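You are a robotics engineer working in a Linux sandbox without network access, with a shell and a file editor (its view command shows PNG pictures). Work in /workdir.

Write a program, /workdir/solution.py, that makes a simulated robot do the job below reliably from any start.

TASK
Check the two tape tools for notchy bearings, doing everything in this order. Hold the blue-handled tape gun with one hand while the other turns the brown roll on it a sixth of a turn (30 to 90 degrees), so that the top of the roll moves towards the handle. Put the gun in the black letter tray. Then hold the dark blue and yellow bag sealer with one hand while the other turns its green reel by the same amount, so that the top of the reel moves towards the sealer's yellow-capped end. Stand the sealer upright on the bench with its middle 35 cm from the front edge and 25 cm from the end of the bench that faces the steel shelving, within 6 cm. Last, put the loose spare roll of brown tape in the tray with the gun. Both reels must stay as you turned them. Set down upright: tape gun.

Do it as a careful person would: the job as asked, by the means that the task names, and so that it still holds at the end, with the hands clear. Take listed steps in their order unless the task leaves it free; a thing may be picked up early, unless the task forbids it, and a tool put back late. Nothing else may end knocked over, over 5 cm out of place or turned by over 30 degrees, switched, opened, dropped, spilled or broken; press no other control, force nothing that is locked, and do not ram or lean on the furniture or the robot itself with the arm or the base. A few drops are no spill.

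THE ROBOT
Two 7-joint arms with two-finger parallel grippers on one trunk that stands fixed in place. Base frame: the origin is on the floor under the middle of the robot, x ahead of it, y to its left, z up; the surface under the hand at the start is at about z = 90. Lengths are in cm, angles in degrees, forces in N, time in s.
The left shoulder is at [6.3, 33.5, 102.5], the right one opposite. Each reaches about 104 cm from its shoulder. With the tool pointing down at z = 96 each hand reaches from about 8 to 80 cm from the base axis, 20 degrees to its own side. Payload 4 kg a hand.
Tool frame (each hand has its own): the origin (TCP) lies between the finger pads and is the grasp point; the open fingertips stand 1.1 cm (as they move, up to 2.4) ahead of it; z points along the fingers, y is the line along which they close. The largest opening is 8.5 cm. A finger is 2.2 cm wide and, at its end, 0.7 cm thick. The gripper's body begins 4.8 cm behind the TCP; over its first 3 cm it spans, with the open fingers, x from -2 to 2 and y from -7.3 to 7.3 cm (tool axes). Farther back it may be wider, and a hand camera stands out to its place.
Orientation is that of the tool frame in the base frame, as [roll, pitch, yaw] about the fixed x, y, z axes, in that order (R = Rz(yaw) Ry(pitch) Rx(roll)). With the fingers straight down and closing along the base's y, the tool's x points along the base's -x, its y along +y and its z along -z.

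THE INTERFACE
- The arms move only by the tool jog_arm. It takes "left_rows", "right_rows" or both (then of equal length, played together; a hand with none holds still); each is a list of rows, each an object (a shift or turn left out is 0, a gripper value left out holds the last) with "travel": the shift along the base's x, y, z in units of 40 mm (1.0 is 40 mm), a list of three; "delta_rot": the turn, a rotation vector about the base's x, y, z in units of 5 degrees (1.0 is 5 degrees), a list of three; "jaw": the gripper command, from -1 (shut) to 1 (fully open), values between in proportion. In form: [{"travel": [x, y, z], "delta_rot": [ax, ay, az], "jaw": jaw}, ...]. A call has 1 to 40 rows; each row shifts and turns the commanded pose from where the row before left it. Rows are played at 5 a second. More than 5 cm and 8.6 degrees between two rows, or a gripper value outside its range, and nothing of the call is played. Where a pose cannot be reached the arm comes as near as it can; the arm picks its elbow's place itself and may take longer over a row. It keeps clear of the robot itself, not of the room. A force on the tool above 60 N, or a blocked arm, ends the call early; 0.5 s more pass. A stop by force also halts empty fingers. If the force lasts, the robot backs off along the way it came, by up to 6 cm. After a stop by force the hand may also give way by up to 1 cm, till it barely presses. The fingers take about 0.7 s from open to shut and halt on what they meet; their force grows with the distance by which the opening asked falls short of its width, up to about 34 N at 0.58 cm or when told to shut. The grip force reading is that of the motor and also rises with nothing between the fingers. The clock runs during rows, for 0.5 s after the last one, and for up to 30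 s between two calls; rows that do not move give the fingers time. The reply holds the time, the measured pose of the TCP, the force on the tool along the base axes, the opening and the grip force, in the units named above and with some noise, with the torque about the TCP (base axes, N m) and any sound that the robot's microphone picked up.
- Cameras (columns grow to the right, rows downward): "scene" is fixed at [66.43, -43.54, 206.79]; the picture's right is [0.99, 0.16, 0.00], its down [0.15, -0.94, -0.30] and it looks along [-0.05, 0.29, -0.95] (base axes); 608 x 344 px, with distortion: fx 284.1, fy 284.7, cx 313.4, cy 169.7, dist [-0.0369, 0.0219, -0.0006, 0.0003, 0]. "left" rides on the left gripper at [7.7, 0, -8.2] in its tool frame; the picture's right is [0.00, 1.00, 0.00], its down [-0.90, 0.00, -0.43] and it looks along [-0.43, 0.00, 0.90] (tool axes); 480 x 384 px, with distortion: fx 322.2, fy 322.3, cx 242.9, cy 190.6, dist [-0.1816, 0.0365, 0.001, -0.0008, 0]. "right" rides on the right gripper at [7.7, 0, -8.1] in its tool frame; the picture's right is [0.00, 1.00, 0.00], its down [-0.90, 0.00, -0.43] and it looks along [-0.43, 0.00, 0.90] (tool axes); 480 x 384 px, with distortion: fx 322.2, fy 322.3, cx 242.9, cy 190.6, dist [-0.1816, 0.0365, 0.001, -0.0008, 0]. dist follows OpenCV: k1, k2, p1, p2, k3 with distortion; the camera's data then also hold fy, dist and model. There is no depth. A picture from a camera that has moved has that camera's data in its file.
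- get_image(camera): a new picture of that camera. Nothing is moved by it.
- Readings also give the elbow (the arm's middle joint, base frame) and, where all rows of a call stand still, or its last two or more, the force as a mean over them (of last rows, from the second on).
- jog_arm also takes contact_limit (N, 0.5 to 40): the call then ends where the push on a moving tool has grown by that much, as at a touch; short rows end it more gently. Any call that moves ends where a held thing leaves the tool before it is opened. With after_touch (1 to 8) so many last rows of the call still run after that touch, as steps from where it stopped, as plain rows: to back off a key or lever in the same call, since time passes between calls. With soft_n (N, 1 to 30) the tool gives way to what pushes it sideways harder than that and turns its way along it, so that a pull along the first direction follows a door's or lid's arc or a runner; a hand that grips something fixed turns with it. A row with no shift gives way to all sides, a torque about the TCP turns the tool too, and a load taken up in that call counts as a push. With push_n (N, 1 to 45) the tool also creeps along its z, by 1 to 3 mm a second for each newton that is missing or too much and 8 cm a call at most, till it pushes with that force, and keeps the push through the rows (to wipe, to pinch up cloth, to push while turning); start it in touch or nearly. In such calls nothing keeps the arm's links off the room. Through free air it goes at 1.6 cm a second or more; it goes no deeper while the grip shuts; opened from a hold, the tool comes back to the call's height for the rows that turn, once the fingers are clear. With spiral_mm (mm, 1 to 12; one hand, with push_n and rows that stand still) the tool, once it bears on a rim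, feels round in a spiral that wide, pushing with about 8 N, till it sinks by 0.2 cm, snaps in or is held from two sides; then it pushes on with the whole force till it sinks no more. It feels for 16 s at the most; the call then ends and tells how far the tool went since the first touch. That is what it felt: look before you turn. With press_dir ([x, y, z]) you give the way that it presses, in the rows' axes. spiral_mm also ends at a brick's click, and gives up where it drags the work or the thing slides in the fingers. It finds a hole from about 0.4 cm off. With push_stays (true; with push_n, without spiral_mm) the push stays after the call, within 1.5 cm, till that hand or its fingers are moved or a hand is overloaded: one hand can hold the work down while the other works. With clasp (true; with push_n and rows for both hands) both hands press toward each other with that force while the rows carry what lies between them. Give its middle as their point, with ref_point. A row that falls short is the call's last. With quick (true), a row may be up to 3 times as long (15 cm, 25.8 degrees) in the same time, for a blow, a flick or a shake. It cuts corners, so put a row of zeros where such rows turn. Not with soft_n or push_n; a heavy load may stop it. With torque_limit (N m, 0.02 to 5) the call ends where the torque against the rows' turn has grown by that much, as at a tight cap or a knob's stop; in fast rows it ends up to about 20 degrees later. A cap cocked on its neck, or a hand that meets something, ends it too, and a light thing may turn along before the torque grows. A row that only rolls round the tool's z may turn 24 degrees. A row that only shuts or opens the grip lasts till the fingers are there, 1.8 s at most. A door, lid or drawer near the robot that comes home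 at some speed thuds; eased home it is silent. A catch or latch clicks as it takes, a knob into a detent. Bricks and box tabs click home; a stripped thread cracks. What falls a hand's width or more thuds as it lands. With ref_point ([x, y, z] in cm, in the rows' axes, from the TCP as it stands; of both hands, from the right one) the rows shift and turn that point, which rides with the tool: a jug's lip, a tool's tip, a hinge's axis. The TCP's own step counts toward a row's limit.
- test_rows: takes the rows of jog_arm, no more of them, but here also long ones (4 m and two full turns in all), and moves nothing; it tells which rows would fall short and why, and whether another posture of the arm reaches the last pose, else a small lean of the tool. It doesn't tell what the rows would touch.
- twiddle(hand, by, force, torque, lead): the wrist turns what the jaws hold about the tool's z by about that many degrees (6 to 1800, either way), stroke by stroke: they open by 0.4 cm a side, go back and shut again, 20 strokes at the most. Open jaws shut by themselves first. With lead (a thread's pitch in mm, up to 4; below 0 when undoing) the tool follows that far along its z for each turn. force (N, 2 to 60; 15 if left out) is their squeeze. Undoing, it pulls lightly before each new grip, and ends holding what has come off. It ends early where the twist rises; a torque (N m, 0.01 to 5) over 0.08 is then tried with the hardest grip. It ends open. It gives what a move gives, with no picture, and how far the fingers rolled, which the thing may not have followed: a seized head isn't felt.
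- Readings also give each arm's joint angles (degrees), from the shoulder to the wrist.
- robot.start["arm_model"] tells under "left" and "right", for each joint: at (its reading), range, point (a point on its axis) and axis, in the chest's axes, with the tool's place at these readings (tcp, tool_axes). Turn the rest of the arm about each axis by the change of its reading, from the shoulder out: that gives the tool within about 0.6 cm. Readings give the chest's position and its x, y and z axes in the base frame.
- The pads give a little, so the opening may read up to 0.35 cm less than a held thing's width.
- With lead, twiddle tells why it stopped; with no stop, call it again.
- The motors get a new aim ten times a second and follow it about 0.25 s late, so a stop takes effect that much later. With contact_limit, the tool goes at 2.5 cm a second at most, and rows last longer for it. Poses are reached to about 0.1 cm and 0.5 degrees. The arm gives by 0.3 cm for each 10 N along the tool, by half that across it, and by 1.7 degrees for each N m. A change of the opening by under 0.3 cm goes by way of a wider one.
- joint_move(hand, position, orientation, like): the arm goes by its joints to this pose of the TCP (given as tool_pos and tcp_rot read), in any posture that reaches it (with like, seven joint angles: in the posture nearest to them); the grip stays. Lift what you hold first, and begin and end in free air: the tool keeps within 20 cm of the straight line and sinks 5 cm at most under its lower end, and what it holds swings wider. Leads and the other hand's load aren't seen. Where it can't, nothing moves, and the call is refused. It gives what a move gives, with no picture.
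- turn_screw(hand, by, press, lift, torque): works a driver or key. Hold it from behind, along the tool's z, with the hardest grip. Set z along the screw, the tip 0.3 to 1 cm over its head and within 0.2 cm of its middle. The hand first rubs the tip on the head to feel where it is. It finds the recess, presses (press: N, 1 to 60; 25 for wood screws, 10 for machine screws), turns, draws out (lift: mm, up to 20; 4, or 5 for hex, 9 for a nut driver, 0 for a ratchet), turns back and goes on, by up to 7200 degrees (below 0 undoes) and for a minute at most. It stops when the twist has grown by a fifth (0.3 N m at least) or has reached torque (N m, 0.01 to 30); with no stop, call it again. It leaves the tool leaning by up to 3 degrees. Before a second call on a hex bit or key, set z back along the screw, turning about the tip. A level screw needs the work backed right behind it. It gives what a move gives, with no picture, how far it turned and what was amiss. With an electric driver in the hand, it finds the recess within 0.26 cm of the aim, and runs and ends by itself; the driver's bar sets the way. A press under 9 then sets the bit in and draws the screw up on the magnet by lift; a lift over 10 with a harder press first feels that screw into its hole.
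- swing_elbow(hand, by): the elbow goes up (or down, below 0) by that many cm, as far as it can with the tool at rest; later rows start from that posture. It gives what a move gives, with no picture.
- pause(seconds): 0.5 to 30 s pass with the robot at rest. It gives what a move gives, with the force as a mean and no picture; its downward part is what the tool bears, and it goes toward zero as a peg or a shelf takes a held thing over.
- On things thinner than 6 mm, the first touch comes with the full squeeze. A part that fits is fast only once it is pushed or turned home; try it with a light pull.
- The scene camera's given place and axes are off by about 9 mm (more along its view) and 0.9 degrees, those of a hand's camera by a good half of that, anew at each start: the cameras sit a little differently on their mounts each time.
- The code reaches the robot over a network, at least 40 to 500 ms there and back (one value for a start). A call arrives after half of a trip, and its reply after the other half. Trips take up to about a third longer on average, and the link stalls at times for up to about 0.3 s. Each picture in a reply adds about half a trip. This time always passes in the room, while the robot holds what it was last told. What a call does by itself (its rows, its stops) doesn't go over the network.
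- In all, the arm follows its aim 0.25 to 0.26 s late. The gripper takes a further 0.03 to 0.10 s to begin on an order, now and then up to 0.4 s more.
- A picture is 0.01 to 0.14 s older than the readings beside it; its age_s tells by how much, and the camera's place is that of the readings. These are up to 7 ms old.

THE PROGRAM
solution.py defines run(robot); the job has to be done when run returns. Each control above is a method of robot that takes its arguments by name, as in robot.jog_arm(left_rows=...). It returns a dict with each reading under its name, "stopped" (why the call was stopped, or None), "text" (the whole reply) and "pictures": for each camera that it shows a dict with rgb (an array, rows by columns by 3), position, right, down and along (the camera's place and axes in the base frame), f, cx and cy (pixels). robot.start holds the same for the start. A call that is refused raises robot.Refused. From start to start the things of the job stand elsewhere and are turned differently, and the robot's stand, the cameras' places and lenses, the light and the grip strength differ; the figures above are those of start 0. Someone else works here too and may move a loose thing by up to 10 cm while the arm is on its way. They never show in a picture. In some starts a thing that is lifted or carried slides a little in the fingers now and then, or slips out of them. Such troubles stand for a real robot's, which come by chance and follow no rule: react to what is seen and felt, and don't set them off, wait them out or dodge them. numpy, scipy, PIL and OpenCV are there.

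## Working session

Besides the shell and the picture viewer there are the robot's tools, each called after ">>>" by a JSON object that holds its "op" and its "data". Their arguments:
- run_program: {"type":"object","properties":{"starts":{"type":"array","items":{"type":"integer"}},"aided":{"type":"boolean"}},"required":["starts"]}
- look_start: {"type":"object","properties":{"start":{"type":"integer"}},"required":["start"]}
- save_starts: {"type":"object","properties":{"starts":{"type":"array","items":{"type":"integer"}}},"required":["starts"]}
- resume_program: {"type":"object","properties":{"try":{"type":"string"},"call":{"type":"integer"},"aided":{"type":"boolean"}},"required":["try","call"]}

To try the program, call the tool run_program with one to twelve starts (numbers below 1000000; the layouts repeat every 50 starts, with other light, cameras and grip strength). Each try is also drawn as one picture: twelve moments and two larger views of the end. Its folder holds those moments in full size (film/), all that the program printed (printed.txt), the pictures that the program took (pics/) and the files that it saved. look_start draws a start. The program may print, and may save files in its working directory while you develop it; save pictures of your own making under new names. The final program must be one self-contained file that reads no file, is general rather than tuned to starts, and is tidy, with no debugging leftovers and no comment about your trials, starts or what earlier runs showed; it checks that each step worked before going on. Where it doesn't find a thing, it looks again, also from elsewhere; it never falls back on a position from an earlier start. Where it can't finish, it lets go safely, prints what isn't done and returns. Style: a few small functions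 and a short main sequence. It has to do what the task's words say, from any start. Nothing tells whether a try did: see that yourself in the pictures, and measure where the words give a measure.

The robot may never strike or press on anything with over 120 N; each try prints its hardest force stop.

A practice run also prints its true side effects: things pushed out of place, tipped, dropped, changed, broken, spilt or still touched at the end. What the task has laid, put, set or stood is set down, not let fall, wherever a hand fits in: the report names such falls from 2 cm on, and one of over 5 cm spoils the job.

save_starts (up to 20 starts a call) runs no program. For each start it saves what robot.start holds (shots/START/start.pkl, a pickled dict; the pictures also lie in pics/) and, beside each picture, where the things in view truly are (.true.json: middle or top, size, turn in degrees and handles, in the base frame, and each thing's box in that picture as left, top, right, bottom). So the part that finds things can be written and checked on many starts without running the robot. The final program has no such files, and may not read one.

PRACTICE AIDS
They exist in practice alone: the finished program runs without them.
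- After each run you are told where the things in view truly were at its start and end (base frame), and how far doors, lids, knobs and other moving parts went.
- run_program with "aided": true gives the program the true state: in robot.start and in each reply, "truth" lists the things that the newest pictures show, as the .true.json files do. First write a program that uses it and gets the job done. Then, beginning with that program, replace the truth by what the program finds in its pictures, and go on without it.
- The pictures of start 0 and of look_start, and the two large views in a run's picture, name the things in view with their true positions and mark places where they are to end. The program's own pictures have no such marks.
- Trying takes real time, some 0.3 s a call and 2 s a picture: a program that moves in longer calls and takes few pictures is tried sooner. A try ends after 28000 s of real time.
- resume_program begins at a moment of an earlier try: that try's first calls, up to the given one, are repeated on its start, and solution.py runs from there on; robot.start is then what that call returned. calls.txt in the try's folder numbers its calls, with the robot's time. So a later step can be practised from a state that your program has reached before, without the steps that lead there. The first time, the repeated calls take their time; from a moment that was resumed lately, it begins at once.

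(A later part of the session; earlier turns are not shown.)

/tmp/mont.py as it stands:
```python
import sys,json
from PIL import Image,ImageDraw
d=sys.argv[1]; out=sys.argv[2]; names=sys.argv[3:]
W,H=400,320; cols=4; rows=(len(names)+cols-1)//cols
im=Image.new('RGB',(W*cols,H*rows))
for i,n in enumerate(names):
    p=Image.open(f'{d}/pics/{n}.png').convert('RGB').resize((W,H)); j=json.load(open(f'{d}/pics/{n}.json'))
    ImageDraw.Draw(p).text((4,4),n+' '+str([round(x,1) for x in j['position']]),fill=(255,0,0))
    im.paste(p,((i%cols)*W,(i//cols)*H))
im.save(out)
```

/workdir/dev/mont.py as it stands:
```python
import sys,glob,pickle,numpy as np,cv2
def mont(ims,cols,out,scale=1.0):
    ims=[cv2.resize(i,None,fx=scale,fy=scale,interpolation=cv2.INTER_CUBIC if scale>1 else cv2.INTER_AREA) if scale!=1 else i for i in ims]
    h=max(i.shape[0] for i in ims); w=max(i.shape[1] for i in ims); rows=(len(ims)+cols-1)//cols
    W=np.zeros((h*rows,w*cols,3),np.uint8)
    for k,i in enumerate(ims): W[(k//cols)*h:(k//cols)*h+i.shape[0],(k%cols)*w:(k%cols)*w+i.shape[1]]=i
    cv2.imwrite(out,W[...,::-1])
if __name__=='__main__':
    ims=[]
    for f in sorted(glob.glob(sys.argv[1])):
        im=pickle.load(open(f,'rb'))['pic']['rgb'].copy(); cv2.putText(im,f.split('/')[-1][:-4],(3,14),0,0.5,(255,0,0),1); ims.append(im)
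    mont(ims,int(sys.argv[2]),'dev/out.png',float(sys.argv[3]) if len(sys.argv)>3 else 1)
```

View /workdir/runs/021_start98/film.png

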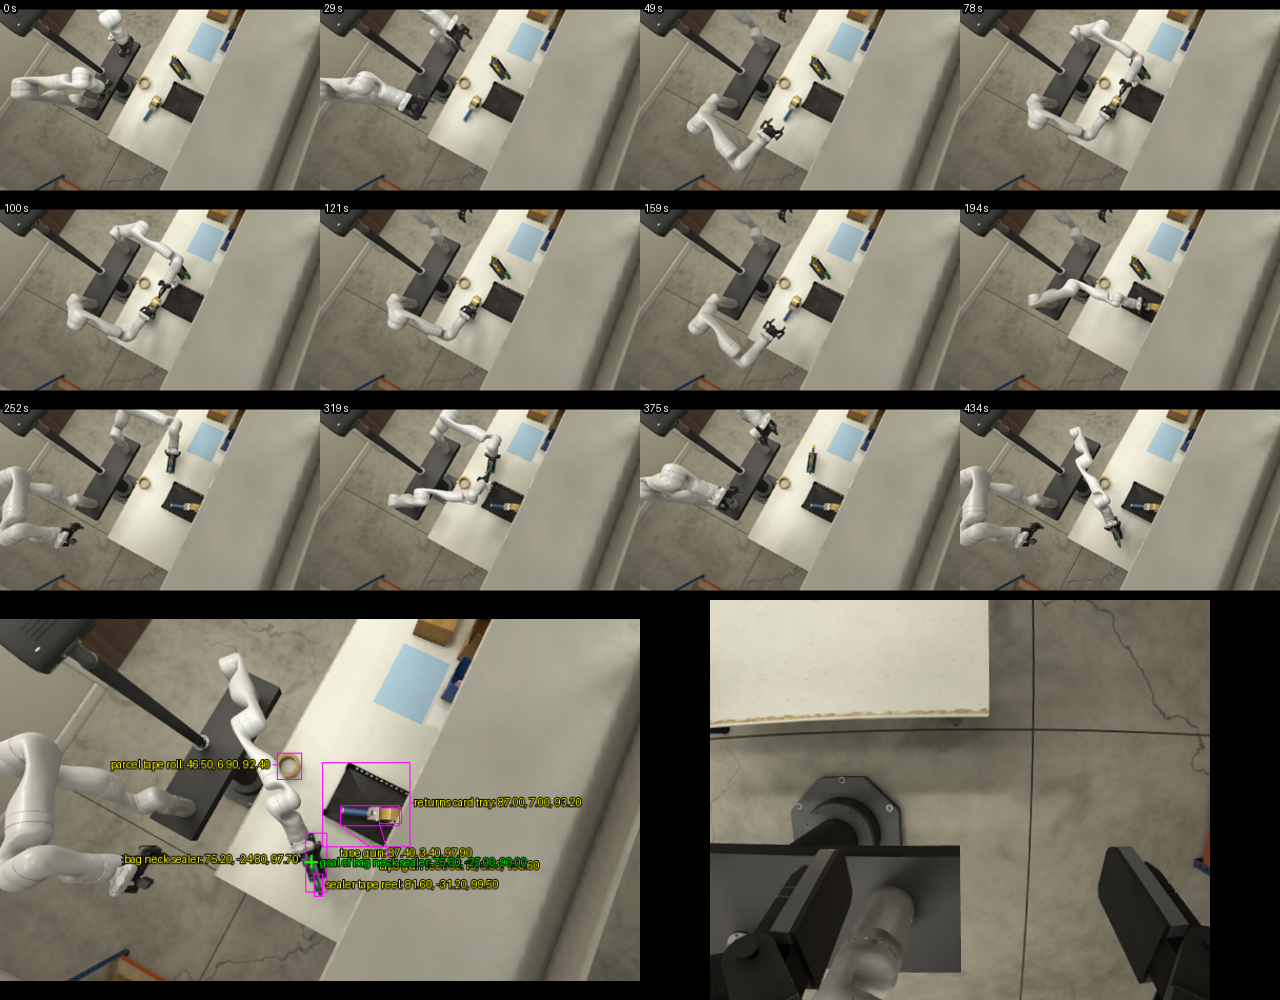

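>>> {"op": "run_program", "data": {"starts": [111,112,113,164,115,116,167,118,169,170,171,172], "aided": false}}

```text
start 111: the program ran to its end; ended at 527 s after 305 calls; force stops 0; side effects: none; picture: runs/022_start111/film.png
truly, at the start (base frame, cm): tape gun middle [57.7, -19.2, 97.5], turned 0.0 degrees; tape gun reel middle [57.3, -10.9, 100.2], turned to 0.0 degrees (shut 0.0, open 360.0); card tray top [87.0, -3.0, 90.4], turned -90.0 degrees; bag neck sealer middle [77.2, 26.7, 97.7], turned -162.0 degrees; sealer tape reel middle [80.0, 18.1, 99.5], turned to -0.0 degrees (shut 0.0, open 360.0); packing bench end top [83.5, -38.5, 90.0], turned -90.0 degrees; parcel tape roll middle [45.0, 6.5, 92.4], turned -82.0 degrees; returns card tray middle [87.0, -3.0, 93.2], turned -90.0 degrees; tape gun roller middle [57.7, -13.3, 91.7], turned to -0.0 degrees (shut 0.0, open 360.0)
truly, at the end (base frame, cm): tape gun middle [87.8, -6.9, 97.9], turned -70.0 degrees; tape gun reel middle [95.5, -3.8, 100.6], turned to 59.0 degrees (shut 0.0, open 360.0); card tray top [87.0, -3.0, 90.4], turned -90.0 degrees; bag neck sealer middle [75.2, -35.3, 97.7], turned 105.0 degrees; sealer tape reel middle [66.4, -37.6, 99.5], turned to 61.5 degrees (shut 0.0, open 360.0); packing bench end top [83.5, -38.5, 90.0], turned -90.0 degrees; parcel tape roll middle [79.7, 0.5, 92.8], turned -116.0 degrees; returns card tray middle [87.0, -3.0, 93.2], turned -90.0 degrees
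truly, parts that move: tape gun reel turns from 0 (shut) to 360 (open) degrees: 0 at the start, -0.3 to 59 on the way, 59 at the end; sealer tape reel turns from 0 (shut) to 360 (open) degrees: -0 at the start, -2.2 to 61.5 on the way, 61.5 at the end; tape gun roller turns from 0 (shut) to 360 (open) degrees: -0 at the start, -7.5 to 24.6 on the way, -7.4 at the end; sealer tape arm turns from 0 (shut) to 20 (open) degrees: -0 at the start, -0 to -0 on the way, -0 at the end
The reel of the tape gun turned with a drag of 1.7 to 6.3 N at its rim.
The reel of the bag sealer turned with a drag of 0.7 to 3.0 N at its rim.
The job is done.

start 112: the program ran to its end; ended at 639 s after 374 calls; force stops 0; side effects: card tray was pushed out of place; picture: runs/022_start112/film.png
truly, at the start (base frame, cm): tape gun middle [43.0, -19.0, 97.5], turned 26.0 degrees; tape gun reel middle [39.1, -11.6, 100.2], turned to 0.0 degrees (shut 0.0, open 360.0); card tray top [83.2, 4.5, 90.4], turned 173.0 degrees; bag neck sealer middle [58.7, 29.8, 97.7], turned -170.0 degrees; sealer tape reel middle [60.3, 20.8, 99.5], turned to -0.0 degrees (shut 0.0, open 360.0); packing bench end top [78.5, -33.5, 90.0], turned -90.0 degrees; parcel tape roll middle [47.5, 9.2, 92.4], turned 74.0 degrees; returns card tray middle [83.2, 4.5, 93.2], turned 173.0 degrees; tape gun roller middle [40.5, -13.6, 91.7], turned to -0.0 degrees (shut 0.0, open 360.0)
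truly, at the end (base frame, cm): tape gun middle [71.5, 7.8, 97.9], turned -59.0 degrees; tape gun reel middle [78.4, 12.4, 100.6], turned to 64.8 degrees (shut 0.0, open 360.0); card tray top [71.5, 4.3, 90.4], turned 151.0 degrees; bag neck sealer middle [70.1, -30.1, 97.7], turned 150.0 degrees; sealer tape reel middle [65.5, -38.0, 99.5], turned to 55.9 degrees (shut 0.0, open 360.0); packing bench end top [78.5, -33.5, 90.0], turned -90.0 degrees; parcel tape roll middle [62.0, 0.4, 95.2], turned 64.0 degrees; returns card tray middle [71.5, 4.3, 93.2], turned 151.0 degrees; sealer tape arm middle [72.6, -25.7, 97.2], turned to -0.0 degrees (shut 0.0, open 20.0); tape gun roller middle [76.5, 10.8, 92.1], turned to -27.8 degrees (shut 0.0, open 360.0); spray bottle trigger middle [107.0, 15.6, 112.5], turned to -0.0 degrees (shut 0.0, open 20.0)
truly, parts that move: tape gun reel turns from 0 (shut) to 360 (open) degrees: 0 at the start, -0.1 to 64.8 on the way, 64.8 at the end; sealer tape reel turns from 0 (shut) to 360 (open) degrees: -0 at the start, -0.6 to 62.6 on the way, 55.9 at the end; tape gun roller turns from 0 (shut) to 360 (open) degrees: -0 at the start, -27.8 to 23 on the way, -27.8 at the end; spray bottle trigger turns from 0 (shut) to 20 (open) degrees: -0 at the start, -0 to -0 on the way, -0 at the end; sealer tape arm turns from 0 (shut) to 20 (open) degrees: -0 at the start, -0 to -0 on the way, -0 at the end
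The reel of the tape gun turned with a drag of 0.8 to 6.5 N at its rim.
The reel of the bag sealer turned with a drag of 0.1 to 1.7 N at its rim.
Looking again, since the bag sealer has been moved.
Looking again, since the bag sealer has slid down in the fingers.
Looking again, since the spare roll did not come to stand where it should.
Stopping, since the tape gun is not to be seen standing on the bench. Not done: put the spare roll in the tray.

start 113: the program ran to its end; ended at 590 s after 330 calls; force stops 0; side effects: none; picture: runs/022_start113/film.png
truly, at the start (base frame, cm): tape gun middle [69.8, -22.7, 97.5], turned 22.0 degrees; tape gun reel middle [66.4, -15.1, 100.2], turned to 0.0 degrees (shut 0.0, open 360.0); card tray top [84.6, 24.3, 90.4], turned -7.0 degrees; bag neck sealer middle [51.9, 21.3, 97.7], turned 156.0 degrees; sealer tape reel middle [48.2, 12.9, 99.5], turned to -0.0 degrees (shut 0.0, open 360.0); packing bench end top [83.5, -28.5, 90.0], turned -90.0 degrees; parcel tape roll middle [47.1, -4.9, 92.4], turned 64.0 degrees; returns card tray middle [84.6, 24.3, 93.2], turned -7.0 degrees
truly, at the end (base frame, cm): tape gun middle [84.0, 26.3, 97.9], turned -46.0 degrees; tape gun reel middle [89.8, 32.3, 100.6], turned to 62.3 degrees (shut 0.0, open 360.0); card tray top [84.6, 24.3, 90.4], turned -7.0 degrees; bag neck sealer middle [74.9, -25.6, 97.7], turned 135.0 degrees; sealer tape reel middle [68.5, -32.0, 99.5], turned to 56.1 degrees (shut 0.0, open 360.0); packing bench end top [83.5, -28.5, 90.0], turned -90.0 degrees; parcel tape roll middle [86.3, 15.6, 92.8], turned 64.0 degrees; returns card tray middle [84.6, 24.3, 93.2], turned -7.0 degrees
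truly, parts that move: tape gun reel turns from 0 (shut) to 360 (open) degrees: 0 at the start, -0.1 to 62.3 on the way, 62.3 at the end; sealer tape reel turns from 0 (shut) to 360 (open) degrees: -0 at the start, -1.7 to 57.3 on the way, 56.1 at the end; sealer tape arm turns from 0 (shut) to 20 (open) degrees: -0 at the start, -0 to -0 on the way, -0 at the end; tape gun roller turns from 0 (shut) to 360 (open) degrees: -0 at the start, -76.8 to 31.9 on the way, -76.8 at the end
The reel of the tape gun turned with a drag of 2.6 to 7.4 N at its rim.
Looking again, since the bag sealer has been moved.
The reel of the bag sealer turned with a drag of 0.4 to 1.5 N at its rim.
The job is done.

start 164: the program ran to its end; ended at 534 s after 308 calls; force stops 0; side effects: none; picture: runs/022_start164/film.png
truly, at the start (base frame, cm): tape gun middle [54.5, -19.1, 97.5], turned -11.0 degrees; tape gun reel middle [55.8, -10.9, 100.2], turned to 0.0 degrees (shut 0.0, open 360.0); card tray top [75.7, 9.2, 90.4], turned -179.0 degrees; bag neck sealer middle [49.6, 29.5, 97.7], turned -136.0 degrees; sealer tape reel middle [55.9, 23.0, 99.5], turned to -0.0 degrees (shut 0.0, open 360.0); packing bench end top [78.5, -28.5, 90.0], turned -90.0 degrees; parcel tape roll middle [42.6, 7.5, 92.4], turned 133.0 degrees; returns card tray middle [75.7, 9.2, 93.2], turned -179.0 degrees; sealer tape arm middle [46.0, 33.2, 97.2], turned to -0.0 degrees (shut 0.0, open 20.0); tape gun roller middle [55.7, -13.3, 91.7], turned to -0.0 degrees (shut 0.0, open 360.0)
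truly, at the end (base frame, cm): tape gun middle [72.3, 11.8, 97.9], turned -19.0 degrees; tape gun reel middle [74.6, 19.8, 100.6], turned to 58.3 degrees (shut 0.0, open 360.0); card tray top [75.7, 9.2, 90.4], turned -179.0 degrees; bag neck sealer middle [69.7, -24.7, 97.7], turned -135.0 degrees; sealer tape reel middle [76.2, -31.0, 99.5], turned to 60.9 degrees (shut 0.0, open 360.0); parcel tape roll middle [79.8, 3.1, 92.8], turned 100.0 degrees; returns card tray middle [75.7, 9.2, 93.2], turned -179.0 degrees; sealer tape arm middle [66.1, -21.1, 97.2], turned to -0.0 degrees (shut 0.0, open 20.0)
truly, parts that move: tape gun reel turns from 0 (shut) to 360 (open) degrees: 0 at the start, -0.2 to 58.3 on the way, 58.3 at the end; sealer tape reel turns from 0 (shut) to 360 (open) degrees: -0 at the start, -1.3 to 62.4 on the way, 60.9 at the end; sealer tape arm turns from 0 (shut) to 20 (open) degrees: -0 at the start, -0 to -0 on the way, -0 at the end; tape gun roller turns from 0 (shut) to 360 (open) degrees: -0 at the start, -3.5 to -0 on the way, -3.5 at the end; spray bottle trigger turns from 0 (shut) to 20 (open) degrees: -0 at the start, -0 to -0 on the way, -0 at the end
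The reel of the tape gun turned with a drag of 1.8 to 7.4 N at its rim.
Looking again, since the bag sealer has slid down in the fingers.
The reel of the bag sealer turned with a drag of 0.5 to 1.4 N at its rim.
The job is done.

start 115: the program ran to its end; ended at 603 s after 332 calls; force stops 0; side effects: none; picture: runs/022_start115/film.png
truly, at the start (base frame, cm): tape gun middle [59.5, -32.6, 97.5], turned -37.0 degrees; tape gun reel middle [64.2, -25.7, 100.2], turned to 0.0 degrees (shut 0.0, open 360.0); card tray top [82.0, -3.0, 90.4], turned -90.0 degrees; bag neck sealer middle [55.0, 18.6, 97.7], turned -180.0 degrees; sealer tape reel middle [55.0, 9.5, 99.5], turned to -0.0 degrees (shut 0.0, open 360.0); packing bench end top [78.5, -38.5, 90.0], turned -90.0 degrees; parcel tape roll middle [43.1, -8.9, 92.4], turned -153.0 degrees; returns card tray middle [82.0, -3.0, 93.2], turned -90.0 degrees
truly, at the end (base frame, cm): tape gun middle [84.0, -4.1, 97.9], turned -50.0 degrees; tape gun reel middle [90.1, 1.5, 100.6], turned to 64.4 degrees (shut 0.0, open 360.0); card tray top [82.0, -3.0, 90.4], turned -90.0 degrees; bag neck sealer middle [69.8, -35.1, 97.7], turned 134.0 degrees; sealer tape reel middle [63.3, -41.5, 99.5], turned to 62.8 degrees (shut 0.0, open 360.0); packing bench end top [78.5, -38.5, 90.0], turned -90.0 degrees; parcel tape roll middle [73.8, 0.2, 92.8], turned -124.0 degrees; returns card tray middle [82.0, -3.0, 93.2], turned -90.0 degrees
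truly, parts that move: tape gun reel turns from 0 (shut) to 360 (open) degrees: 0 at the start, -0.7 to 64.4 on the way, 64.4 at the end; sealer tape reel turns from 0 (shut) to 360 (open) degrees: -0 at the start, -0.5 to 64.4 on the way, 62.8 at the end; sealer tape arm turns from 0 (shut) to 20 (open) degrees: -0 at the start, -0 to -0 on the way, -0 at the end; spray bottle trigger turns from 0 (shut) to 20 (open) degrees: -0 at the start, -0 to -0 on the way, -0 at the end; tape gun roller turns from 0 (shut) to 360 (open) degrees: -7.7 at the start, -7.7 to -7.7 on the way, -7.7 at the end
The reel of the tape gun turned with a drag of 1.5 to 6.3 N at its rim.
The reel of the bag sealer turned with a drag of 0.1 to 1.3 N at its rim.
Looking again, since the bag sealer has slid down in the fingers.
Looking again, since the bag sealer has slipped out of the fingers.
The job is done.

start 116: the program ran to its end; ended at 512 s after 326 calls; force stops 0; side effects: none; picture: runs/022_start116/film.png
truly, at the start (base frame, cm): tape gun middle [48.9, -21.3, 97.5], turned 0.0 degrees; tape gun reel middle [48.6, -13.0, 100.2], turned to 0.0 degrees (shut 0.0, open 360.0); card tray top [87.3, -1.8, 90.4], turned -172.0 degrees; bag neck sealer middle [60.7, 28.6, 97.7], turned -123.0 degrees; sealer tape reel middle [68.3, 23.6, 99.5], turned to -0.0 degrees (shut 0.0, open 360.0); packing bench end top [83.5, -38.5, 90.0], turned -90.0 degrees; parcel tape roll middle [60.6, -10.3, 92.4], turned -68.0 degrees; returns card tray middle [87.3, -1.8, 93.2], turned -172.0 degrees; tape gun roller middle [49.0, -15.4, 91.7], turned to -0.0 degrees (shut 0.0, open 360.0); sealer tape arm middle [56.5, 31.4, 97.2], turned to -0.0 degrees (shut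 0.0, open 20.0)
truly, at the end (base frame, cm): tape gun middle [88.4, -5.9, 97.9], turned -32.0 degrees; tape gun reel middle [92.5, 1.3, 100.6], turned to 59.1 degrees (shut 0.0, open 360.0); bag neck sealer middle [75.6, -34.8, 97.7], turned 120.0 degrees; sealer tape reel middle [67.7, -39.4, 99.5], turned to 61.6 degrees (shut 0.0, open 360.0); packing bench end top [83.5, -38.5, 90.0], turned -90.0 degrees; parcel tape roll middle [83.1, 5.2, 92.8], turned -51.0 degrees; returns card tray middle [87.3, -1.8, 93.2], turned -172.0 degrees
truly, parts that move: tape gun reel turns from 0 (shut) to 360 (open) degrees: 0 at the start, -0.1 to 59.1 on the way, 59.1 at the end; sealer tape reel turns from 0 (shut) to 360 (open) degrees: -0 at the start, -1.1 to 62.2 on the way, 61.6 at the end; tape gun roller turns from 0 (shut) to 360 (open) degrees: -0 at the start, -3.4 to 25.9 on the way, -1.2 at the end; sealer tape arm turns from 0 (shut) to 20 (open) degrees: -0 at the start, -0 to -0 on the way, -0 at the end
The reel of the tape gun turned with a drag of 2.6 to 7.9 N at its rim.
The reel of the bag sealer turned with a drag of 0.7 to 2.4 N at its rim.
Looking again, since the bag sealer has been moved.
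The job is done.

start 167: the program ran to its end; ended at 468 s after 305 calls; force stops 0; side effects: none; picture: runs/022_start167/film.png
truly, at the start (base frame, cm): tape gun middle [50.3, -13.6, 97.5], turned -31.0 degrees; tape gun reel middle [54.3, -6.3, 100.2], turned to 0.0 degrees (shut 0.0, open 360.0); card tray top [87.0, 7.0, 90.4], turned -90.0 degrees; bag neck sealer middle [64.1, 33.2, 97.7], turned -173.0 degrees; sealer tape reel middle [65.2, 24.2, 99.5], turned to -0.0 degrees (shut 0.0, open 360.0); packing bench end top [83.5, -28.5, 90.0], turned -90.0 degrees; parcel tape roll middle [45.1, 16.9, 92.4], turned -95.0 degrees; returns card tray middle [87.0, 7.0, 93.2], turned -90.0 degrees
truly, at the end (base frame, cm): tape gun middle [87.8, 3.1, 97.9], turned -70.0 degrees; tape gun reel middle [95.5, 6.3, 100.6], turned to 63.8 degrees (shut 0.0, open 360.0); card tray top [87.0, 7.0, 90.4], turned -90.0 degrees; bag neck sealer middle [74.9, -25.3, 97.7], turned 120.0 degrees; sealer tape reel middle [67.0, -29.9, 99.5], turned to 62.8 degrees (shut 0.0, open 360.0); packing bench end top [83.5, -28.5, 90.0], turned -90.0 degrees; parcel tape roll middle [79.5, 10.1, 92.8], turned 175.0 degrees; returns card tray middle [87.0, 7.0, 93.2], turned -90.0 degrees
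truly, parts that move: tape gun reel turns from 0 (shut) to 360 (open) degrees: 0 at the start, -1 to 63.8 on the way, 63.8 at the end; sealer tape reel turns from 0 (shut) to 360 (open) degrees: -0 at the start, -0 to 64.4 on the way, 62.8 at the end; sealer tape arm turns from 0 (shut) to 20 (open) degrees: -0 at the start, -0 to -0 on the way, -0 at the end; tape gun roller turns from 0 (shut) to 360 (open) degrees: -0 at the start, -0 to -0 on the way, -0 at the end; spray bottle trigger turns from 0 (shut) to 20 (open) degrees: -0 at the start, -0 to -0 on the way, -0 at the end
The reel of the tape gun turned with a drag of 1.7 to 7.3 N at its rim.
The reel of the bag sealer turned with a drag of 0.5 to 5.1 N at its rim.
The job is done.

start 118: the program ran to its end; ended at 945 s after 536 calls; force stops 0; side effects: none; picture: runs/022_start118/film.png
truly, at the start (base frame, cm): tape gun middle [43.7, -13.5, 97.5], turned 2.0 degrees; tape gun reel middle [43.0, -5.2, 100.2], turned to 0.0 degrees (shut 0.0, open 360.0); card tray top [77.2, 11.9, 90.4], turned 5.0 degrees; bag neck sealer middle [54.2, 39.0, 97.7], turned 171.0 degrees; sealer tape reel middle [52.8, 30.1, 99.5], turned to -0.0 degrees (shut 0.0, open 360.0); packing bench end top [78.5, -28.5, 90.0], turned -90.0 degrees; parcel tape roll middle [39.8, 18.2, 92.4], turned -176.0 degrees; returns card tray middle [77.2, 11.9, 93.2], turned 5.0 degrees; tape gun roller middle [43.5, -7.6, 91.7], turned to -0.0 degrees (shut 0.0, open 360.0); sealer tape arm middle [55.0, 44.1, 97.2], turned to -0.0 degrees (shut 0.0, open 20.0)
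truly, at the end (base frame, cm): tape gun middle [73.5, 13.9, 97.9], turned -15.0 degrees; tape gun reel middle [75.4, 22.0, 100.6], turned to 57.5 degrees (shut 0.0, open 360.0); card tray top [77.2, 11.9, 90.4], turned 5.0 degrees; bag neck sealer middle [69.9, -24.6, 97.7], turned 45.0 degrees; sealer tape reel middle [63.5, -18.2, 99.5], turned to 58.9 degrees (shut 0.0, open 360.0); packing bench end top [78.5, -28.5, 90.0], turned -90.0 degrees; parcel tape roll middle [81.8, 6.1, 92.8], turned 149.0 degrees; returns card tray middle [77.2, 11.9, 93.2], turned 5.0 degrees
truly, parts that move: tape gun reel turns from 0 (shut) to 360 (open) degrees: 0 at the start, -0.6 to 57.5 on the way, 57.5 at the end; sealer tape reel turns from 0 (shut) to 360 (open) degrees: -0 at the start, -0.4 to 63.3 on the way, 58.9 at the end; tape gun roller turns from 0 (shut) to 360 (open) degrees: -0 at the start, -0 to 8.5 on the way, 8.5 at the end; sealer tape arm turns from 0 (shut) to 20 (open) degrees: -0 at the start, -0 to -0 on the way, -0 at the end
The reel of the tape gun turned with a drag of 3.2 to 7.8 N at its rim.
The reel of the bag sealer turned with a drag of 0.8 to 2.5 N at its rim.
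Looking again, since the bag sealer did not come to stand where it should.
Looking again, since the bag sealer did not come to stand where it should.
Looking again, since the bag sealer did not come to stand where it should.
Looking again, since the bag sealer has slid down in the fingers.
Looking again, since the bag sealer has slid down in the fingers.
Looking again, since the spare roll has slid down in the fingers.
The job is done.

start 169: the program ran to its end; ended at 489 s after 299 calls; force stops 0; side effects: none; picture: runs/022_start169/film.png
truly, at the start (base frame, cm): tape gun middle [67.0, -27.4, 97.5], turned 41.0 degrees; tape gun reel middle [61.3, -21.3, 100.2], turned to 0.0 degrees (shut 0.0, open 360.0); card tray top [82.3, 8.3, 90.4], turned -5.0 degrees; bag neck sealer middle [54.8, 22.4, 97.7], turned 107.0 degrees; sealer tape reel middle [46.1, 19.7, 99.5], turned to -0.0 degrees (shut 0.0, open 360.0); packing bench end top [83.5, -28.5, 90.0], turned -90.0 degrees; parcel tape roll middle [47.5, -1.4, 92.4], turned 62.0 degrees; returns card tray middle [82.3, 8.3, 93.2], turned -5.0 degrees; sealer tape arm middle [59.7, 23.9, 97.2], turned to -0.0 degrees (shut 0.0, open 20.0)
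truly, at the end (base frame, cm): tape gun middle [81.7, 5.9, 97.9], turned -146.0 degrees; tape gun reel middle [86.7, -0.8, 100.6], turned to 66.7 degrees (shut 0.0, open 360.0); bag neck sealer middle [75.2, -25.2, 97.7], turned 105.0 degrees; sealer tape reel middle [66.5, -27.7, 99.5], turned to 62.4 degrees (shut 0.0, open 360.0); packing bench end top [83.5, -28.5, 90.0], turned -90.0 degrees; parcel tape roll middle [84.8, 16.4, 92.8], turned 82.0 degrees; returns card tray middle [82.3, 8.3, 93.2], turned -5.0 degrees
truly, parts that move: tape gun reel turns from 0 (shut) to 360 (open) degrees: 0 at the start, -0.1 to 66.7 on the way, 66.7 at the end; sealer tape reel turns from 0 (shut) to 360 (open) degrees: -0 at the start, -0 to 64.1 on the way, 62.4 at the end; sealer tape arm turns from 0 (shut) to 20 (open) degrees: -0 at the start, -0 to -0 on the way, -0 at the end; tape gun roller turns from 0 (shut) to 360 (open) degrees: -0 at the start, -7.6 to 22.7 on the way, -7.5 at the end
The reel of the tape gun turned with a drag of 1.5 to 5.8 N at its rim.
The reel of the bag sealer turned with a drag of 0.1 to 2.8 N at its rim.
The job is done.

start 170: the program ran to its end; ended at 530 s after 285 calls; force stops 0; side effects: none; picture: runs/022_start170/film.png
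truly, at the start (base frame, cm): tape gun middle [55.3, -23.3, 97.5], turned 0.0 degrees; tape gun reel middle [55.0, -15.0, 100.2], turned to 0.0 degrees (shut 0.0, open 360.0); card tray top [82.0, -3.0, 90.4], turned -90.0 degrees; bag neck sealer middle [44.1, 29.2, 97.7], turned 127.0 degrees; sealer tape reel middle [36.8, 23.7, 99.5], turned to -0.0 degrees (shut 0.0, open 360.0); packing bench end top [78.5, -38.5, 90.0], turned -90.0 degrees; parcel tape roll middle [57.1, -4.4, 92.4], turned -97.0 degrees; returns card tray middle [82.0, -3.0, 93.2], turned -90.0 degrees; tape gun roller middle [55.3, -17.4, 91.7], turned to -0.0 degrees (shut 0.0, open 360.0); sealer tape arm middle [48.1, 32.2, 97.2], turned to -0.0 degrees (shut 0.0, open 20.0)
truly, at the end (base frame, cm): tape gun middle [82.0, -7.1, 97.9], turned -70.0 degrees; tape gun reel middle [89.7, -4.0, 100.6], turned to 57.8 degrees (shut 0.0, open 360.0); bag neck sealer middle [69.9, -35.1, 97.7], turned 119.0 degrees; sealer tape reel middle [62.0, -39.6, 99.5], turned to 61.1 degrees (shut 0.0, open 360.0); packing bench end top [78.5, -38.5, 90.0], turned -90.0 degrees; parcel tape roll middle [73.8, 0.4, 92.8], turned -94.0 degrees; returns card tray middle [82.0, -3.0, 93.2], turned -90.0 degrees
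truly, parts that move: tape gun reel turns from 0 (shut) to 360 (open) degrees: 0 at the start, -0.3 to 57.8 on the way, 57.8 at the end; sealer tape reel turns from 0 (shut) to 360 (open) degrees: -0 at the start, -0.3 to 64.9 on the way, 61.1 at the end; tape gun roller turns from 0 (shut) to 360 (open) degrees: -0 at the start, -4.6 to 28.5 on the way, -4.6 at the end; sealer tape arm turns from 0 (shut) to 20 (open) degrees: -0 at the start, -0 to -0 on the way, -0 at the end
The reel of the tape gun turned with a drag of 3.6 to 6.0 N at its rim.
The reel of the bag sealer turned with a drag of 0.2 to 2.7 N at its rim.
Looking again, since the bag sealer has been moved.
The job is done.

start 171: the program ran to its end; ended at 653 s after 389 calls; force stops 0; side effects: none; picture: runs/022_start171/film.png
truly, at the start (base frame, cm): tape gun middle [61.1, -9.7, 97.5], turned 21.0 degrees; tape gun reel middle [57.9, -2.0, 100.2], turned to 0.0 degrees (shut 0.0, open 360.0); card tray top [87.0, 7.0, 90.4], turned -90.0 degrees; bag neck sealer middle [76.8, 33.1, 97.7], turned 146.0 degrees; sealer tape reel middle [71.7, 25.5, 99.5], turned to -0.0 degrees (shut 0.0, open 360.0); packing bench end top [83.5, -28.5, 90.0], turned -90.0 degrees; parcel tape roll middle [46.0, 15.8, 92.4], turned -169.0 degrees; returns card tray middle [87.0, 7.0, 93.2], turned -90.0 degrees; tape gun roller middle [59.1, -4.1, 91.7], turned to -0.0 degrees (shut 0.0, open 360.0)
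truly, at the end (base frame, cm): tape gun middle [87.4, 3.1, 97.9], turned -70.0 degrees; tape gun reel middle [95.1, 6.3, 100.6], turned to 60.7 degrees (shut 0.0, open 360.0); card tray top [87.0, 7.0, 90.4], turned -90.0 degrees; bag neck sealer middle [75.2, -24.9, 97.7], turned 135.0 degrees; sealer tape reel middle [68.8, -31.4, 99.5], turned to 63.3 degrees (shut 0.0, open 360.0); packing bench end top [83.5, -28.5, 90.0], turned -90.0 degrees; parcel tape roll middle [79.7, 10.6, 92.8], turned 150.0 degrees; returns card tray middle [87.0, 7.0, 93.2], turned -90.0 degrees
truly, parts that move: tape gun reel turns from 0 (shut) to 360 (open) degrees: 0 at the start, -0.7 to 60.8 on the way, 60.7 at the end; sealer tape reel turns from 0 (shut) to 360 (open) degrees: -0 at the start, -0 to 69.6 on the way, 63.3 at the end; tape gun roller turns from 0 (shut) to 360 (open) degrees: -0 at the start, -5.9 to -0 on the way, -5.9 at the end; sealer tape arm turns from 0 (shut) to 20 (open) degrees: -0 at the start, -0 to -0 on the way, -0 at the end
The reel of the tape gun turned with a drag of 2.4 to 7.4 N at its rim.
The reel of the bag sealer turned with a drag of 0.3 to 2.1 N at its rim.
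Looking again, since the bag sealer has slid down in the fingers.
The job is done.

start 172: the program ran to its end; ended at 621 s after 318 calls; force stops 0; side effects: none; picture: runs/022_start172/film.png
truly, at the start (base frame, cm): tape gun middle [60.3, -18.3, 97.5], turned 0.0 degrees; tape gun reel middle [60.0, -10.0, 100.2], turned to 0.0 degrees (shut 0.0, open 360.0); card tray top [88.7, 1.7, 90.4], turned 1.0 degrees; bag neck sealer middle [62.4, 29.5, 97.7], turned -114.0 degrees; sealer tape reel middle [70.7, 25.7, 99.5], turned to -0.0 degrees (shut 0.0, open 360.0); packing bench end top [83.5, -33.5, 90.0], turned -90.0 degrees; parcel tape roll middle [47.2, -12.6, 92.4], turned 72.0 degrees; returns card tray middle [88.7, 1.7, 93.2], turned 1.0 degrees; tape gun roller middle [60.3, -12.4, 91.7], turned to -0.0 degrees (shut 0.0, open 360.0)
truly, at the end (base frame, cm): tape gun middle [88.3, -2.9, 97.9], turned -39.0 degrees; tape gun reel middle [93.3, 3.8, 100.6], turned to 63.8 degrees (shut 0.0, open 360.0); bag neck sealer middle [75.5, -30.6, 97.7], turned 120.0 degrees; sealer tape reel middle [67.6, -35.1, 99.5], turned to 61.5 degrees (shut 0.0, open 360.0); packing bench end top [83.5, -33.5, 90.0], turned -90.0 degrees; parcel tape roll middle [85.7, 11.5, 92.8], turned 59.0 degrees; returns card tray middle [88.7, 1.7, 93.2], turned 1.0 degrees
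truly, parts that move: tape gun reel turns from 0 (shut) to 360 (open) degrees: 0 at the start, -1.9 to 63.8 on the way, 63.8 at the end; sealer tape reel turns from 0 (shut) to 360 (open) degrees: -0 at the start, -1.1 to 63.3 on the way, 61.5 at the end; tape gun roller turns from 0 (shut) to 360 (open) degrees: -0 at the start, -1.1 to 54.3 on the way, 7.5 at the end; sealer tape arm turns from 0 (shut) to 20 (open) degrees: -0 at the start, -0 to -0 on the way, -0 at the end
The reel of the tape gun turned with a drag of 1.3 to 11.1 N at its rim.
The reel of the bag sealer turned with a drag of 0.5 to 2.2 N at its rim.
The job is done.
```

```bash
cd /workdir; sed -n 285,374p runs/022_start112/calls.txt | tr '\n' ';'; echo; ls runs/022_start112/pics | grep png | tail -70 | tr '\n' ' '
```

```text
285 498.6 s joint_move;286 499.6 s jog_arm;287 499.7 s get_image;288 501.0 s jog_arm;289 502.2 s jog_arm;290 502.4 s get_image;291 507.5 s jog_arm;292 507.6 s get_image;293 510.2 s jog_arm;294 511.4 s jog_arm;295 511.6 s get_image;296 512.9 s jog_arm;297 513.1 s get_image;298 514.3 s pause;299 515.7 s jog_arm;300 515.9 s get_image;301 517.1 s pause;302 518.5 s jog_arm;303 518.6 s get_image;304 519.9 s pause;305 521.3 s jog_arm;306 523.9 s jog_arm;307 524.9 s jog_arm;308 526.2 s jog_arm;309 527.6 s jog_arm;310 528.9 s jog_arm;311 531.4 s joint_move;312 533.2 s jog_arm;313 537.1 s joint_move;314 537.3 s get_image;315 537.5 s get_image;316 540.0 s joint_move;317 542.5 s joint_move;318 542.6 s get_image;319 542.9 s get_image;320 548.9 s joint_move;321 551.9 s joint_move;322 552.9 s jog_arm;323 553.0 s get_image;324 554.2 s jog_arm;325 555.5 s jog_arm;326 555.6 s get_image;327 562.0 s jog_arm;328 562.1 s get_image;329 564.6 s jog_arm;330 565.9 s jog_arm;331 566.0 s get_image;332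 567.4 s jog_arm;333 567.5 s get_image;334 568.7 s pause;335 570.9 s jog_arm;336 571.0 s get_image;337 572.3 s pause;338 573.9 s jog_arm;339 574.0 s get_image;340 575.2 s pause;341 576.9 s jog_arm;342 577.1 s get_image;343 578.3 s pause;344 579.8 s jog_arm;345 583.7 s jog_arm;346 590.5 s jog_arm;347 591.7 s jog_arm;348 592.8 s jog_arm;349 593.9 s jog_arm;350 595.6 s jog_arm;351 596.8 s jog_arm;352 598.2 s jog_arm;353 599.5 s jog_arm;354 601.9 s joint_move;355 603.1 s jog_arm;356 607.1 s joint_move;357 607.2 s get_image;358 607.4 s get_image;359 609.9 s joint_move;360 612.4 s joint_move;361 612.5 s get_image;362 612.7 s get_image;363 616.5 s joint_move;364 618.1 s joint_move;365 618.2 s get_image;366 618.4 s get_image;367 624.7 s joint_move;368 627.2 s joint_move;369 627.3 s get_image;370 627.5 s get_image;371 636.5 s joint_move;372 638.5 s joint_move;373 638.6 s get_image;374 638.8 s get_image;
150_left.png 151_right.png 154_left.png 155_right.png 160_left.png 163_left.png 166_left.png 214_left.png 215_right.png 219_left.png 220_right.png 225_left.png 228_left.png 236_left.png 237_right.png 240_left.png 241_right.png 246_right.png 249_right.png 251_right.png 254_right.png 256_right.png 259_right.png 271_left.png 272_right.png 276_left.png 277_right.png 281_right.png 284_right.png 287_right.png 290_right.png 292_right.png 295_right.png 298_right.png 301_right.png 304_right.png 308_right.png 320_left.png 321_right.png 324_left.png 325_right.png 330_left.png 333_left.png 335_left.png 338_left.png 340_left.png 343_left.png 346_left.png 358_left.png 359_right.png 362_left.png 363_right.png 368_left.png 371_left.png 373_left.png 376_left.png 378_left.png 381_left.png 384_left.png 387_left.png 403_left.png 404_right.png 407_left.png 408_right.png 412_left.png 413_right.png 416_left.png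 417_right.png 420_left.png 421_right.png 
```

View /workdir/runs/022_start112/film.png

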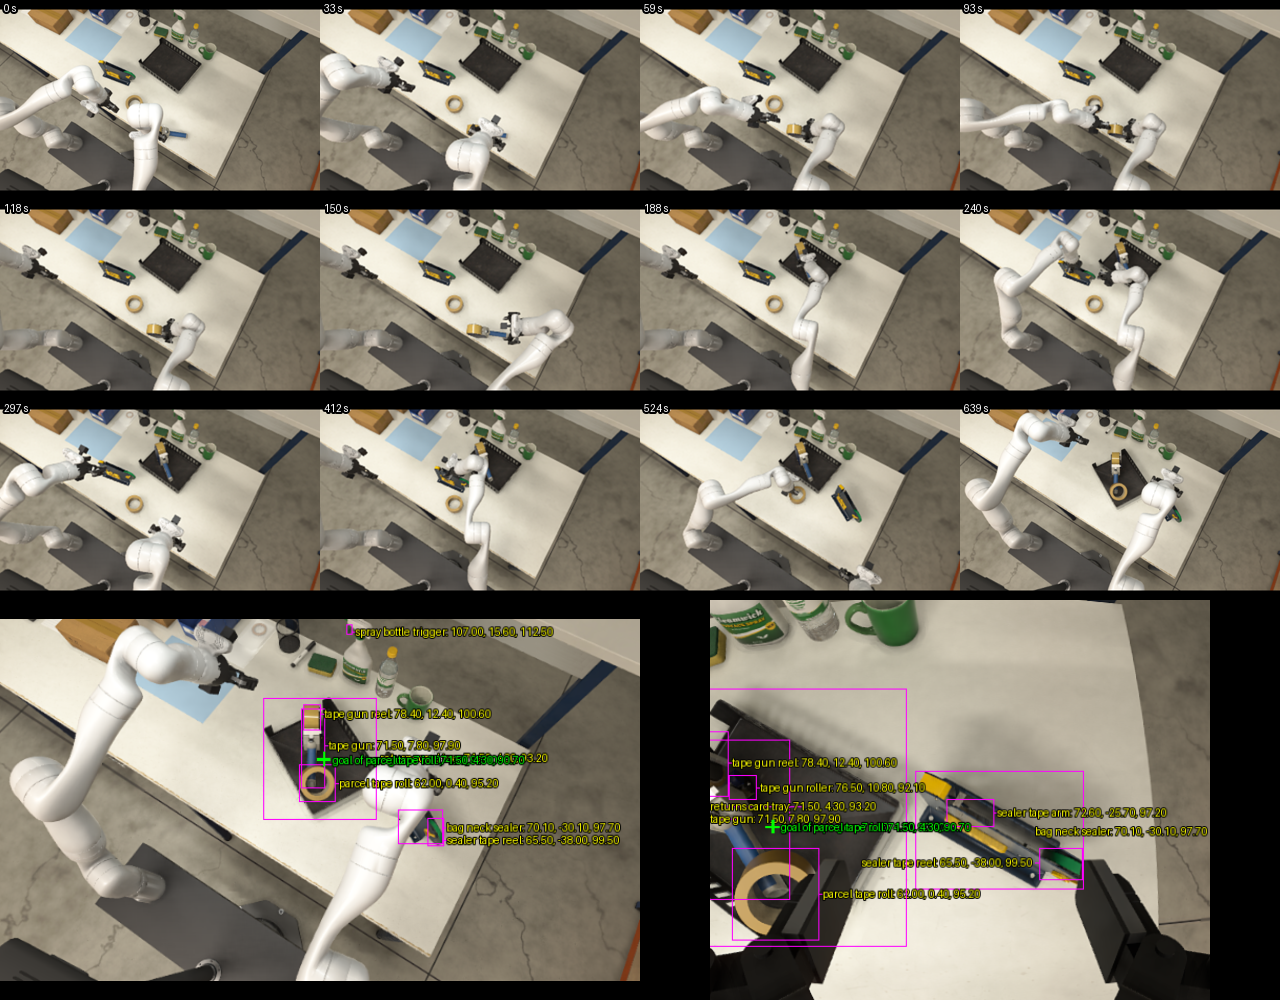

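```bash
cd /workdir && python3 /tmp/mont.py runs/022_start112 /tmp/m112.png 320_left 321_right 330_left 338_left 343_left 346_left 358_left 359_right 368_left 376_left 378_left 381_left 384_left 387_left 403_left 404_right; cat src/b_models.py
```

```text
# ---------------------------------------------------------------- the things

PLAIN, TAN, BLUE, GREEN, DARK = range(5)


@dataclass
class Part:
    """A convex piece of a thing as it looks. Later parts cover earlier ones."""
    colour: int
    corners: np.ndarray
    facing: tuple = (0, 0, 0)  # it is drawn only for an eye on this side of it


@dataclass
class Grip:
    """Tool poses, in a thing's frame, that hold it by one of its parts."""
    pose: np.ndarray
    cost: np.ndarray
    width: float          # between the pads
    opening: float        # of the fingers on the way in and out
    lifts: bool = True    # or only slides the thing over the bench

    def __getitem__(self, index):
        return replace(self, pose=self.pose[index], cost=self.cost[index])


@dataclass
class Reel:
    y: float
    z: float
    radius: float
    max_lean: int         # sideways, of a finger on its rim
    push: float           # that keeps the finger from slipping
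    turned: float = 0.0


@dataclass(eq=False)
class Thing:
    """A thing's shape in its own frame (origin under its middle) and where it was last seen."""
    name: str
    blocks: list          # upright rounded boxes round it: x, y, half x, half y, corner radius, top
    parts: list
    mark: tuple           # the colour by which it is first spotted, and the middle of that patch
    grips: tuple = ()
    weight: float = 0.0
    reel: Reel = None
    pose: np.ndarray = None

    def distrust(self, grip):
        """Make a grip that led to trouble less likely to be chosen again."""
        for grips in self.grips:
            grips.cost += 1.5 * (grips.pose == grip.pose).all((1, 2))


def slab(x0, x1, profile):
    """The corners of a (y, z) profile drawn out along x."""
    return np.array([(x, y, z) for x in (x0, x1) for y, z in profile], float)


def box(xs, ys, zs):
    return grid(xs, ys, zs).T


def arc(a, b, radius, first=0, last=360, count=25):
    angles = np.radians(np.linspace(first, last, count))
    return np.c_[a + radius * np.cos(angles), b + radius * np.sin(angles)]


def tape_gun():
    """The roll is at +y and the handle, which slopes by 14 degrees, at -y."""
    tilt, y, z = np.array([(12, 1.2, 7.4), (22, 1.5, 7.1), (35, 1.9, 6.75), (50, 1.9, 6.6)]).T
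    camera_away = np.where(tilt < 30, 180, 0)  # an upright hand has no room for it over the roll
    head = shift(-0.4, y, z) @ spin("x", tilt) @ spin("z", camera_away) @ DOWN
    head = Grip(head, abs(tilt - 40) / 25, width=5.65, opening=8.5)
    tilt, lean = grid((0, 12, 25, 35, 45, 55), (-40, -30, -15, 0, 15, 30, 40))
    camera_away = np.where(tilt < 20, 180, 0)
    handle = (shift(-0.3, -3.1, 4.1) @ spin("x", 14) @ shift(y=-0.6 * (tilt == 0)) @ spin("y", lean)
              @ spin("x", tilt - 14) @ spin("z", camera_away) @ DOWN @ shift(z=-0.5))
    handle = Grip(handle, 1 + abs(tilt - 30) / 25 + abs(lean) / 15, width=2.95, opening=6.0, lifts=False)
    body = slab(-2.8, 2.3, [(4.3, 11.1), (1.5, 3.5), (0.6, 9.5), (2.8, 11.4), (4.3, 4)])
    strip = [(x, y, z + 0.22 * y) for y in (-10.25, -0.7) for x, z in arc(-0.4, 5.35, 1.43, 27, 153, 7)]
    side_plate = [(0.5, 3.4), (1.5, 9.9), (8.5, 14), (11.4, 9.8), (8.5, 2.8), (7, 1), (5, 0.9)]
    parts = [Part(BLUE, np.array(strip)), Part(PLAIN, body),
             Part(TAN, slab(-2.8, 2.1, arc(8.45, 10.5, 4.1))), Part(PLAIN, body, (0, -1, -0.5)),
             Part(PLAIN, slab(-2.8, -3.2, side_plate), (-1, 0, 0)),
             Part(PLAIN, slab(2.3, 2.5, arc(8.45, 10.5, 3.8)), (1, 0, 0))]
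    return Thing("tape gun", [(0, 6, 3.3, 6.5, 0.5, 15.1), (0, -6, 1.7, 5.7, 0.5, 6.5)], parts, (BLUE, (0, -5.4, 4.7)),
                 grips=(head, handle), weight=4.2, reel=Reel(8.3, 10.2, 4.1, max_lean=30, push=11.5))


def bag_sealer():
    """The reel is at +y and the yellow cap at -y."""
    tilt, way = grid((-10, 10, 25, 40), (0, 180))
    plates = shift(0, -1.0, 11.8 + np.maximum(tilt - 10, 0) / 50) @ spin("z", way) @ spin("x", tilt) @ DOWN
    side = [(-11.2, 0), (-11.2, 13.7), (-5.7, 14.8), (8.6, 13.0), (8.4, 0)]
    block = slab(1.1, 2.1, [(-8.1, 2.3), (-8.1, 5.4), (-5, 6.8), (1.5, 5.8), (1.5, 1.3)])
    parts = [Part(DARK, box((-3.8, 3.8), (-11.2, 8.4), (0, 0.3))), Part(TAN, block), Part(DARK, slab(-1, 1, side)),
             Part(PLAIN, slab(-0.8, 0.8, [(-7.4, 14.5), (-5.7, 14.8), (8.6, 13.0)])),
             Part(GREEN, slab(-0.6, 0.6, arc(9.1, 9.8, 3.85, -15, 156))),
             Part(TAN, slab(-0.9, 0.9, [(-11.4, 13.8), (-8.3, 15.1), (-7.7, 13.9)]))]
    for x in (-1, 1):
        parts += [Part(PLAIN, slab(0.7 * x, 1.1 * x, arc(9.1, 9.8, 3.5, count=13)), (x, 0, 0)),
                  Part(DARK, slab(x, x, side), (x, 0, 0))]
    parts += [Part(TAN, block, (1, 0, 0))]
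    return Thing("bag sealer", [(0, 0.85, 1.8, 12.25, 0.3, 15.4), (0, -1.4, 3.85, 10, 0.3, 7.0)], parts,
                 (GREEN, (0, 10.5, 12.5)), grips=(Grip(plates, abs(tilt - 10) / 25, width=2.1, opening=6.0),),
                 weight=7.2, reel=Reel(9.05, 9.5, 4.0, max_lean=15, push=6))


def spare_roll():
    """It is held by its wall, with one finger in the core."""
    tilt, way, around = grid((10, 25, 40), (0, 180), range(0, 360, 30))
    wall = spin("z", around) @ shift(4.55, 0, 3.6) @ spin("z", way) @ spin("x", tilt) @ DOWN @ shift(z=-0.4)
    parts = [Part(TAN, np.array([(x, y, z) for r in (3.9, 5.35) for x, y in arc(0, 0, r, a, a + 24, 3)
                                 for z in (0.2, 4.9)])) for a in range(0, 360, 24)]
    return Thing("spare roll", [(0, 0, 5.4, 5.4, 5.4, 4.8)], parts, (TAN, (0, 0, 3.5)),
                 grips=(Grip(wall, abs(tilt - 10) / 15, width=1.9, opening=4.2),), weight=1.5)


def letter_tray():
    """Its open end is at -y; both ends count as walls to keep clear of."""
    walls = [(x, 0, 0.4, 17.25, 0, 6.5) for x in (-12.4, 12.4)]
    walls += [(0, y, 12.75, 0.4, 0, 6.5) for y in (-16.9, 16.9)]
    parts = [Part(DARK, box((-12.3, 12.3), (-16.8, 17), (0, 0.4))),
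             Part(DARK, box((-12.3, 12.3), (16.7, 17), (0, 6.5)))]
    parts += [Part(DARK, box((12 * x, 12.3 * x), (-16.8, 17), (0, 6.7))) for x in (-1, 1)]
    return Thing("letter tray", walls, parts, (DARK, (0, 0, 2.5)))


TRAY_FLOOR = np.array([12.0, 16.5, 0.4])  # half sizes and height of the floor inside
```

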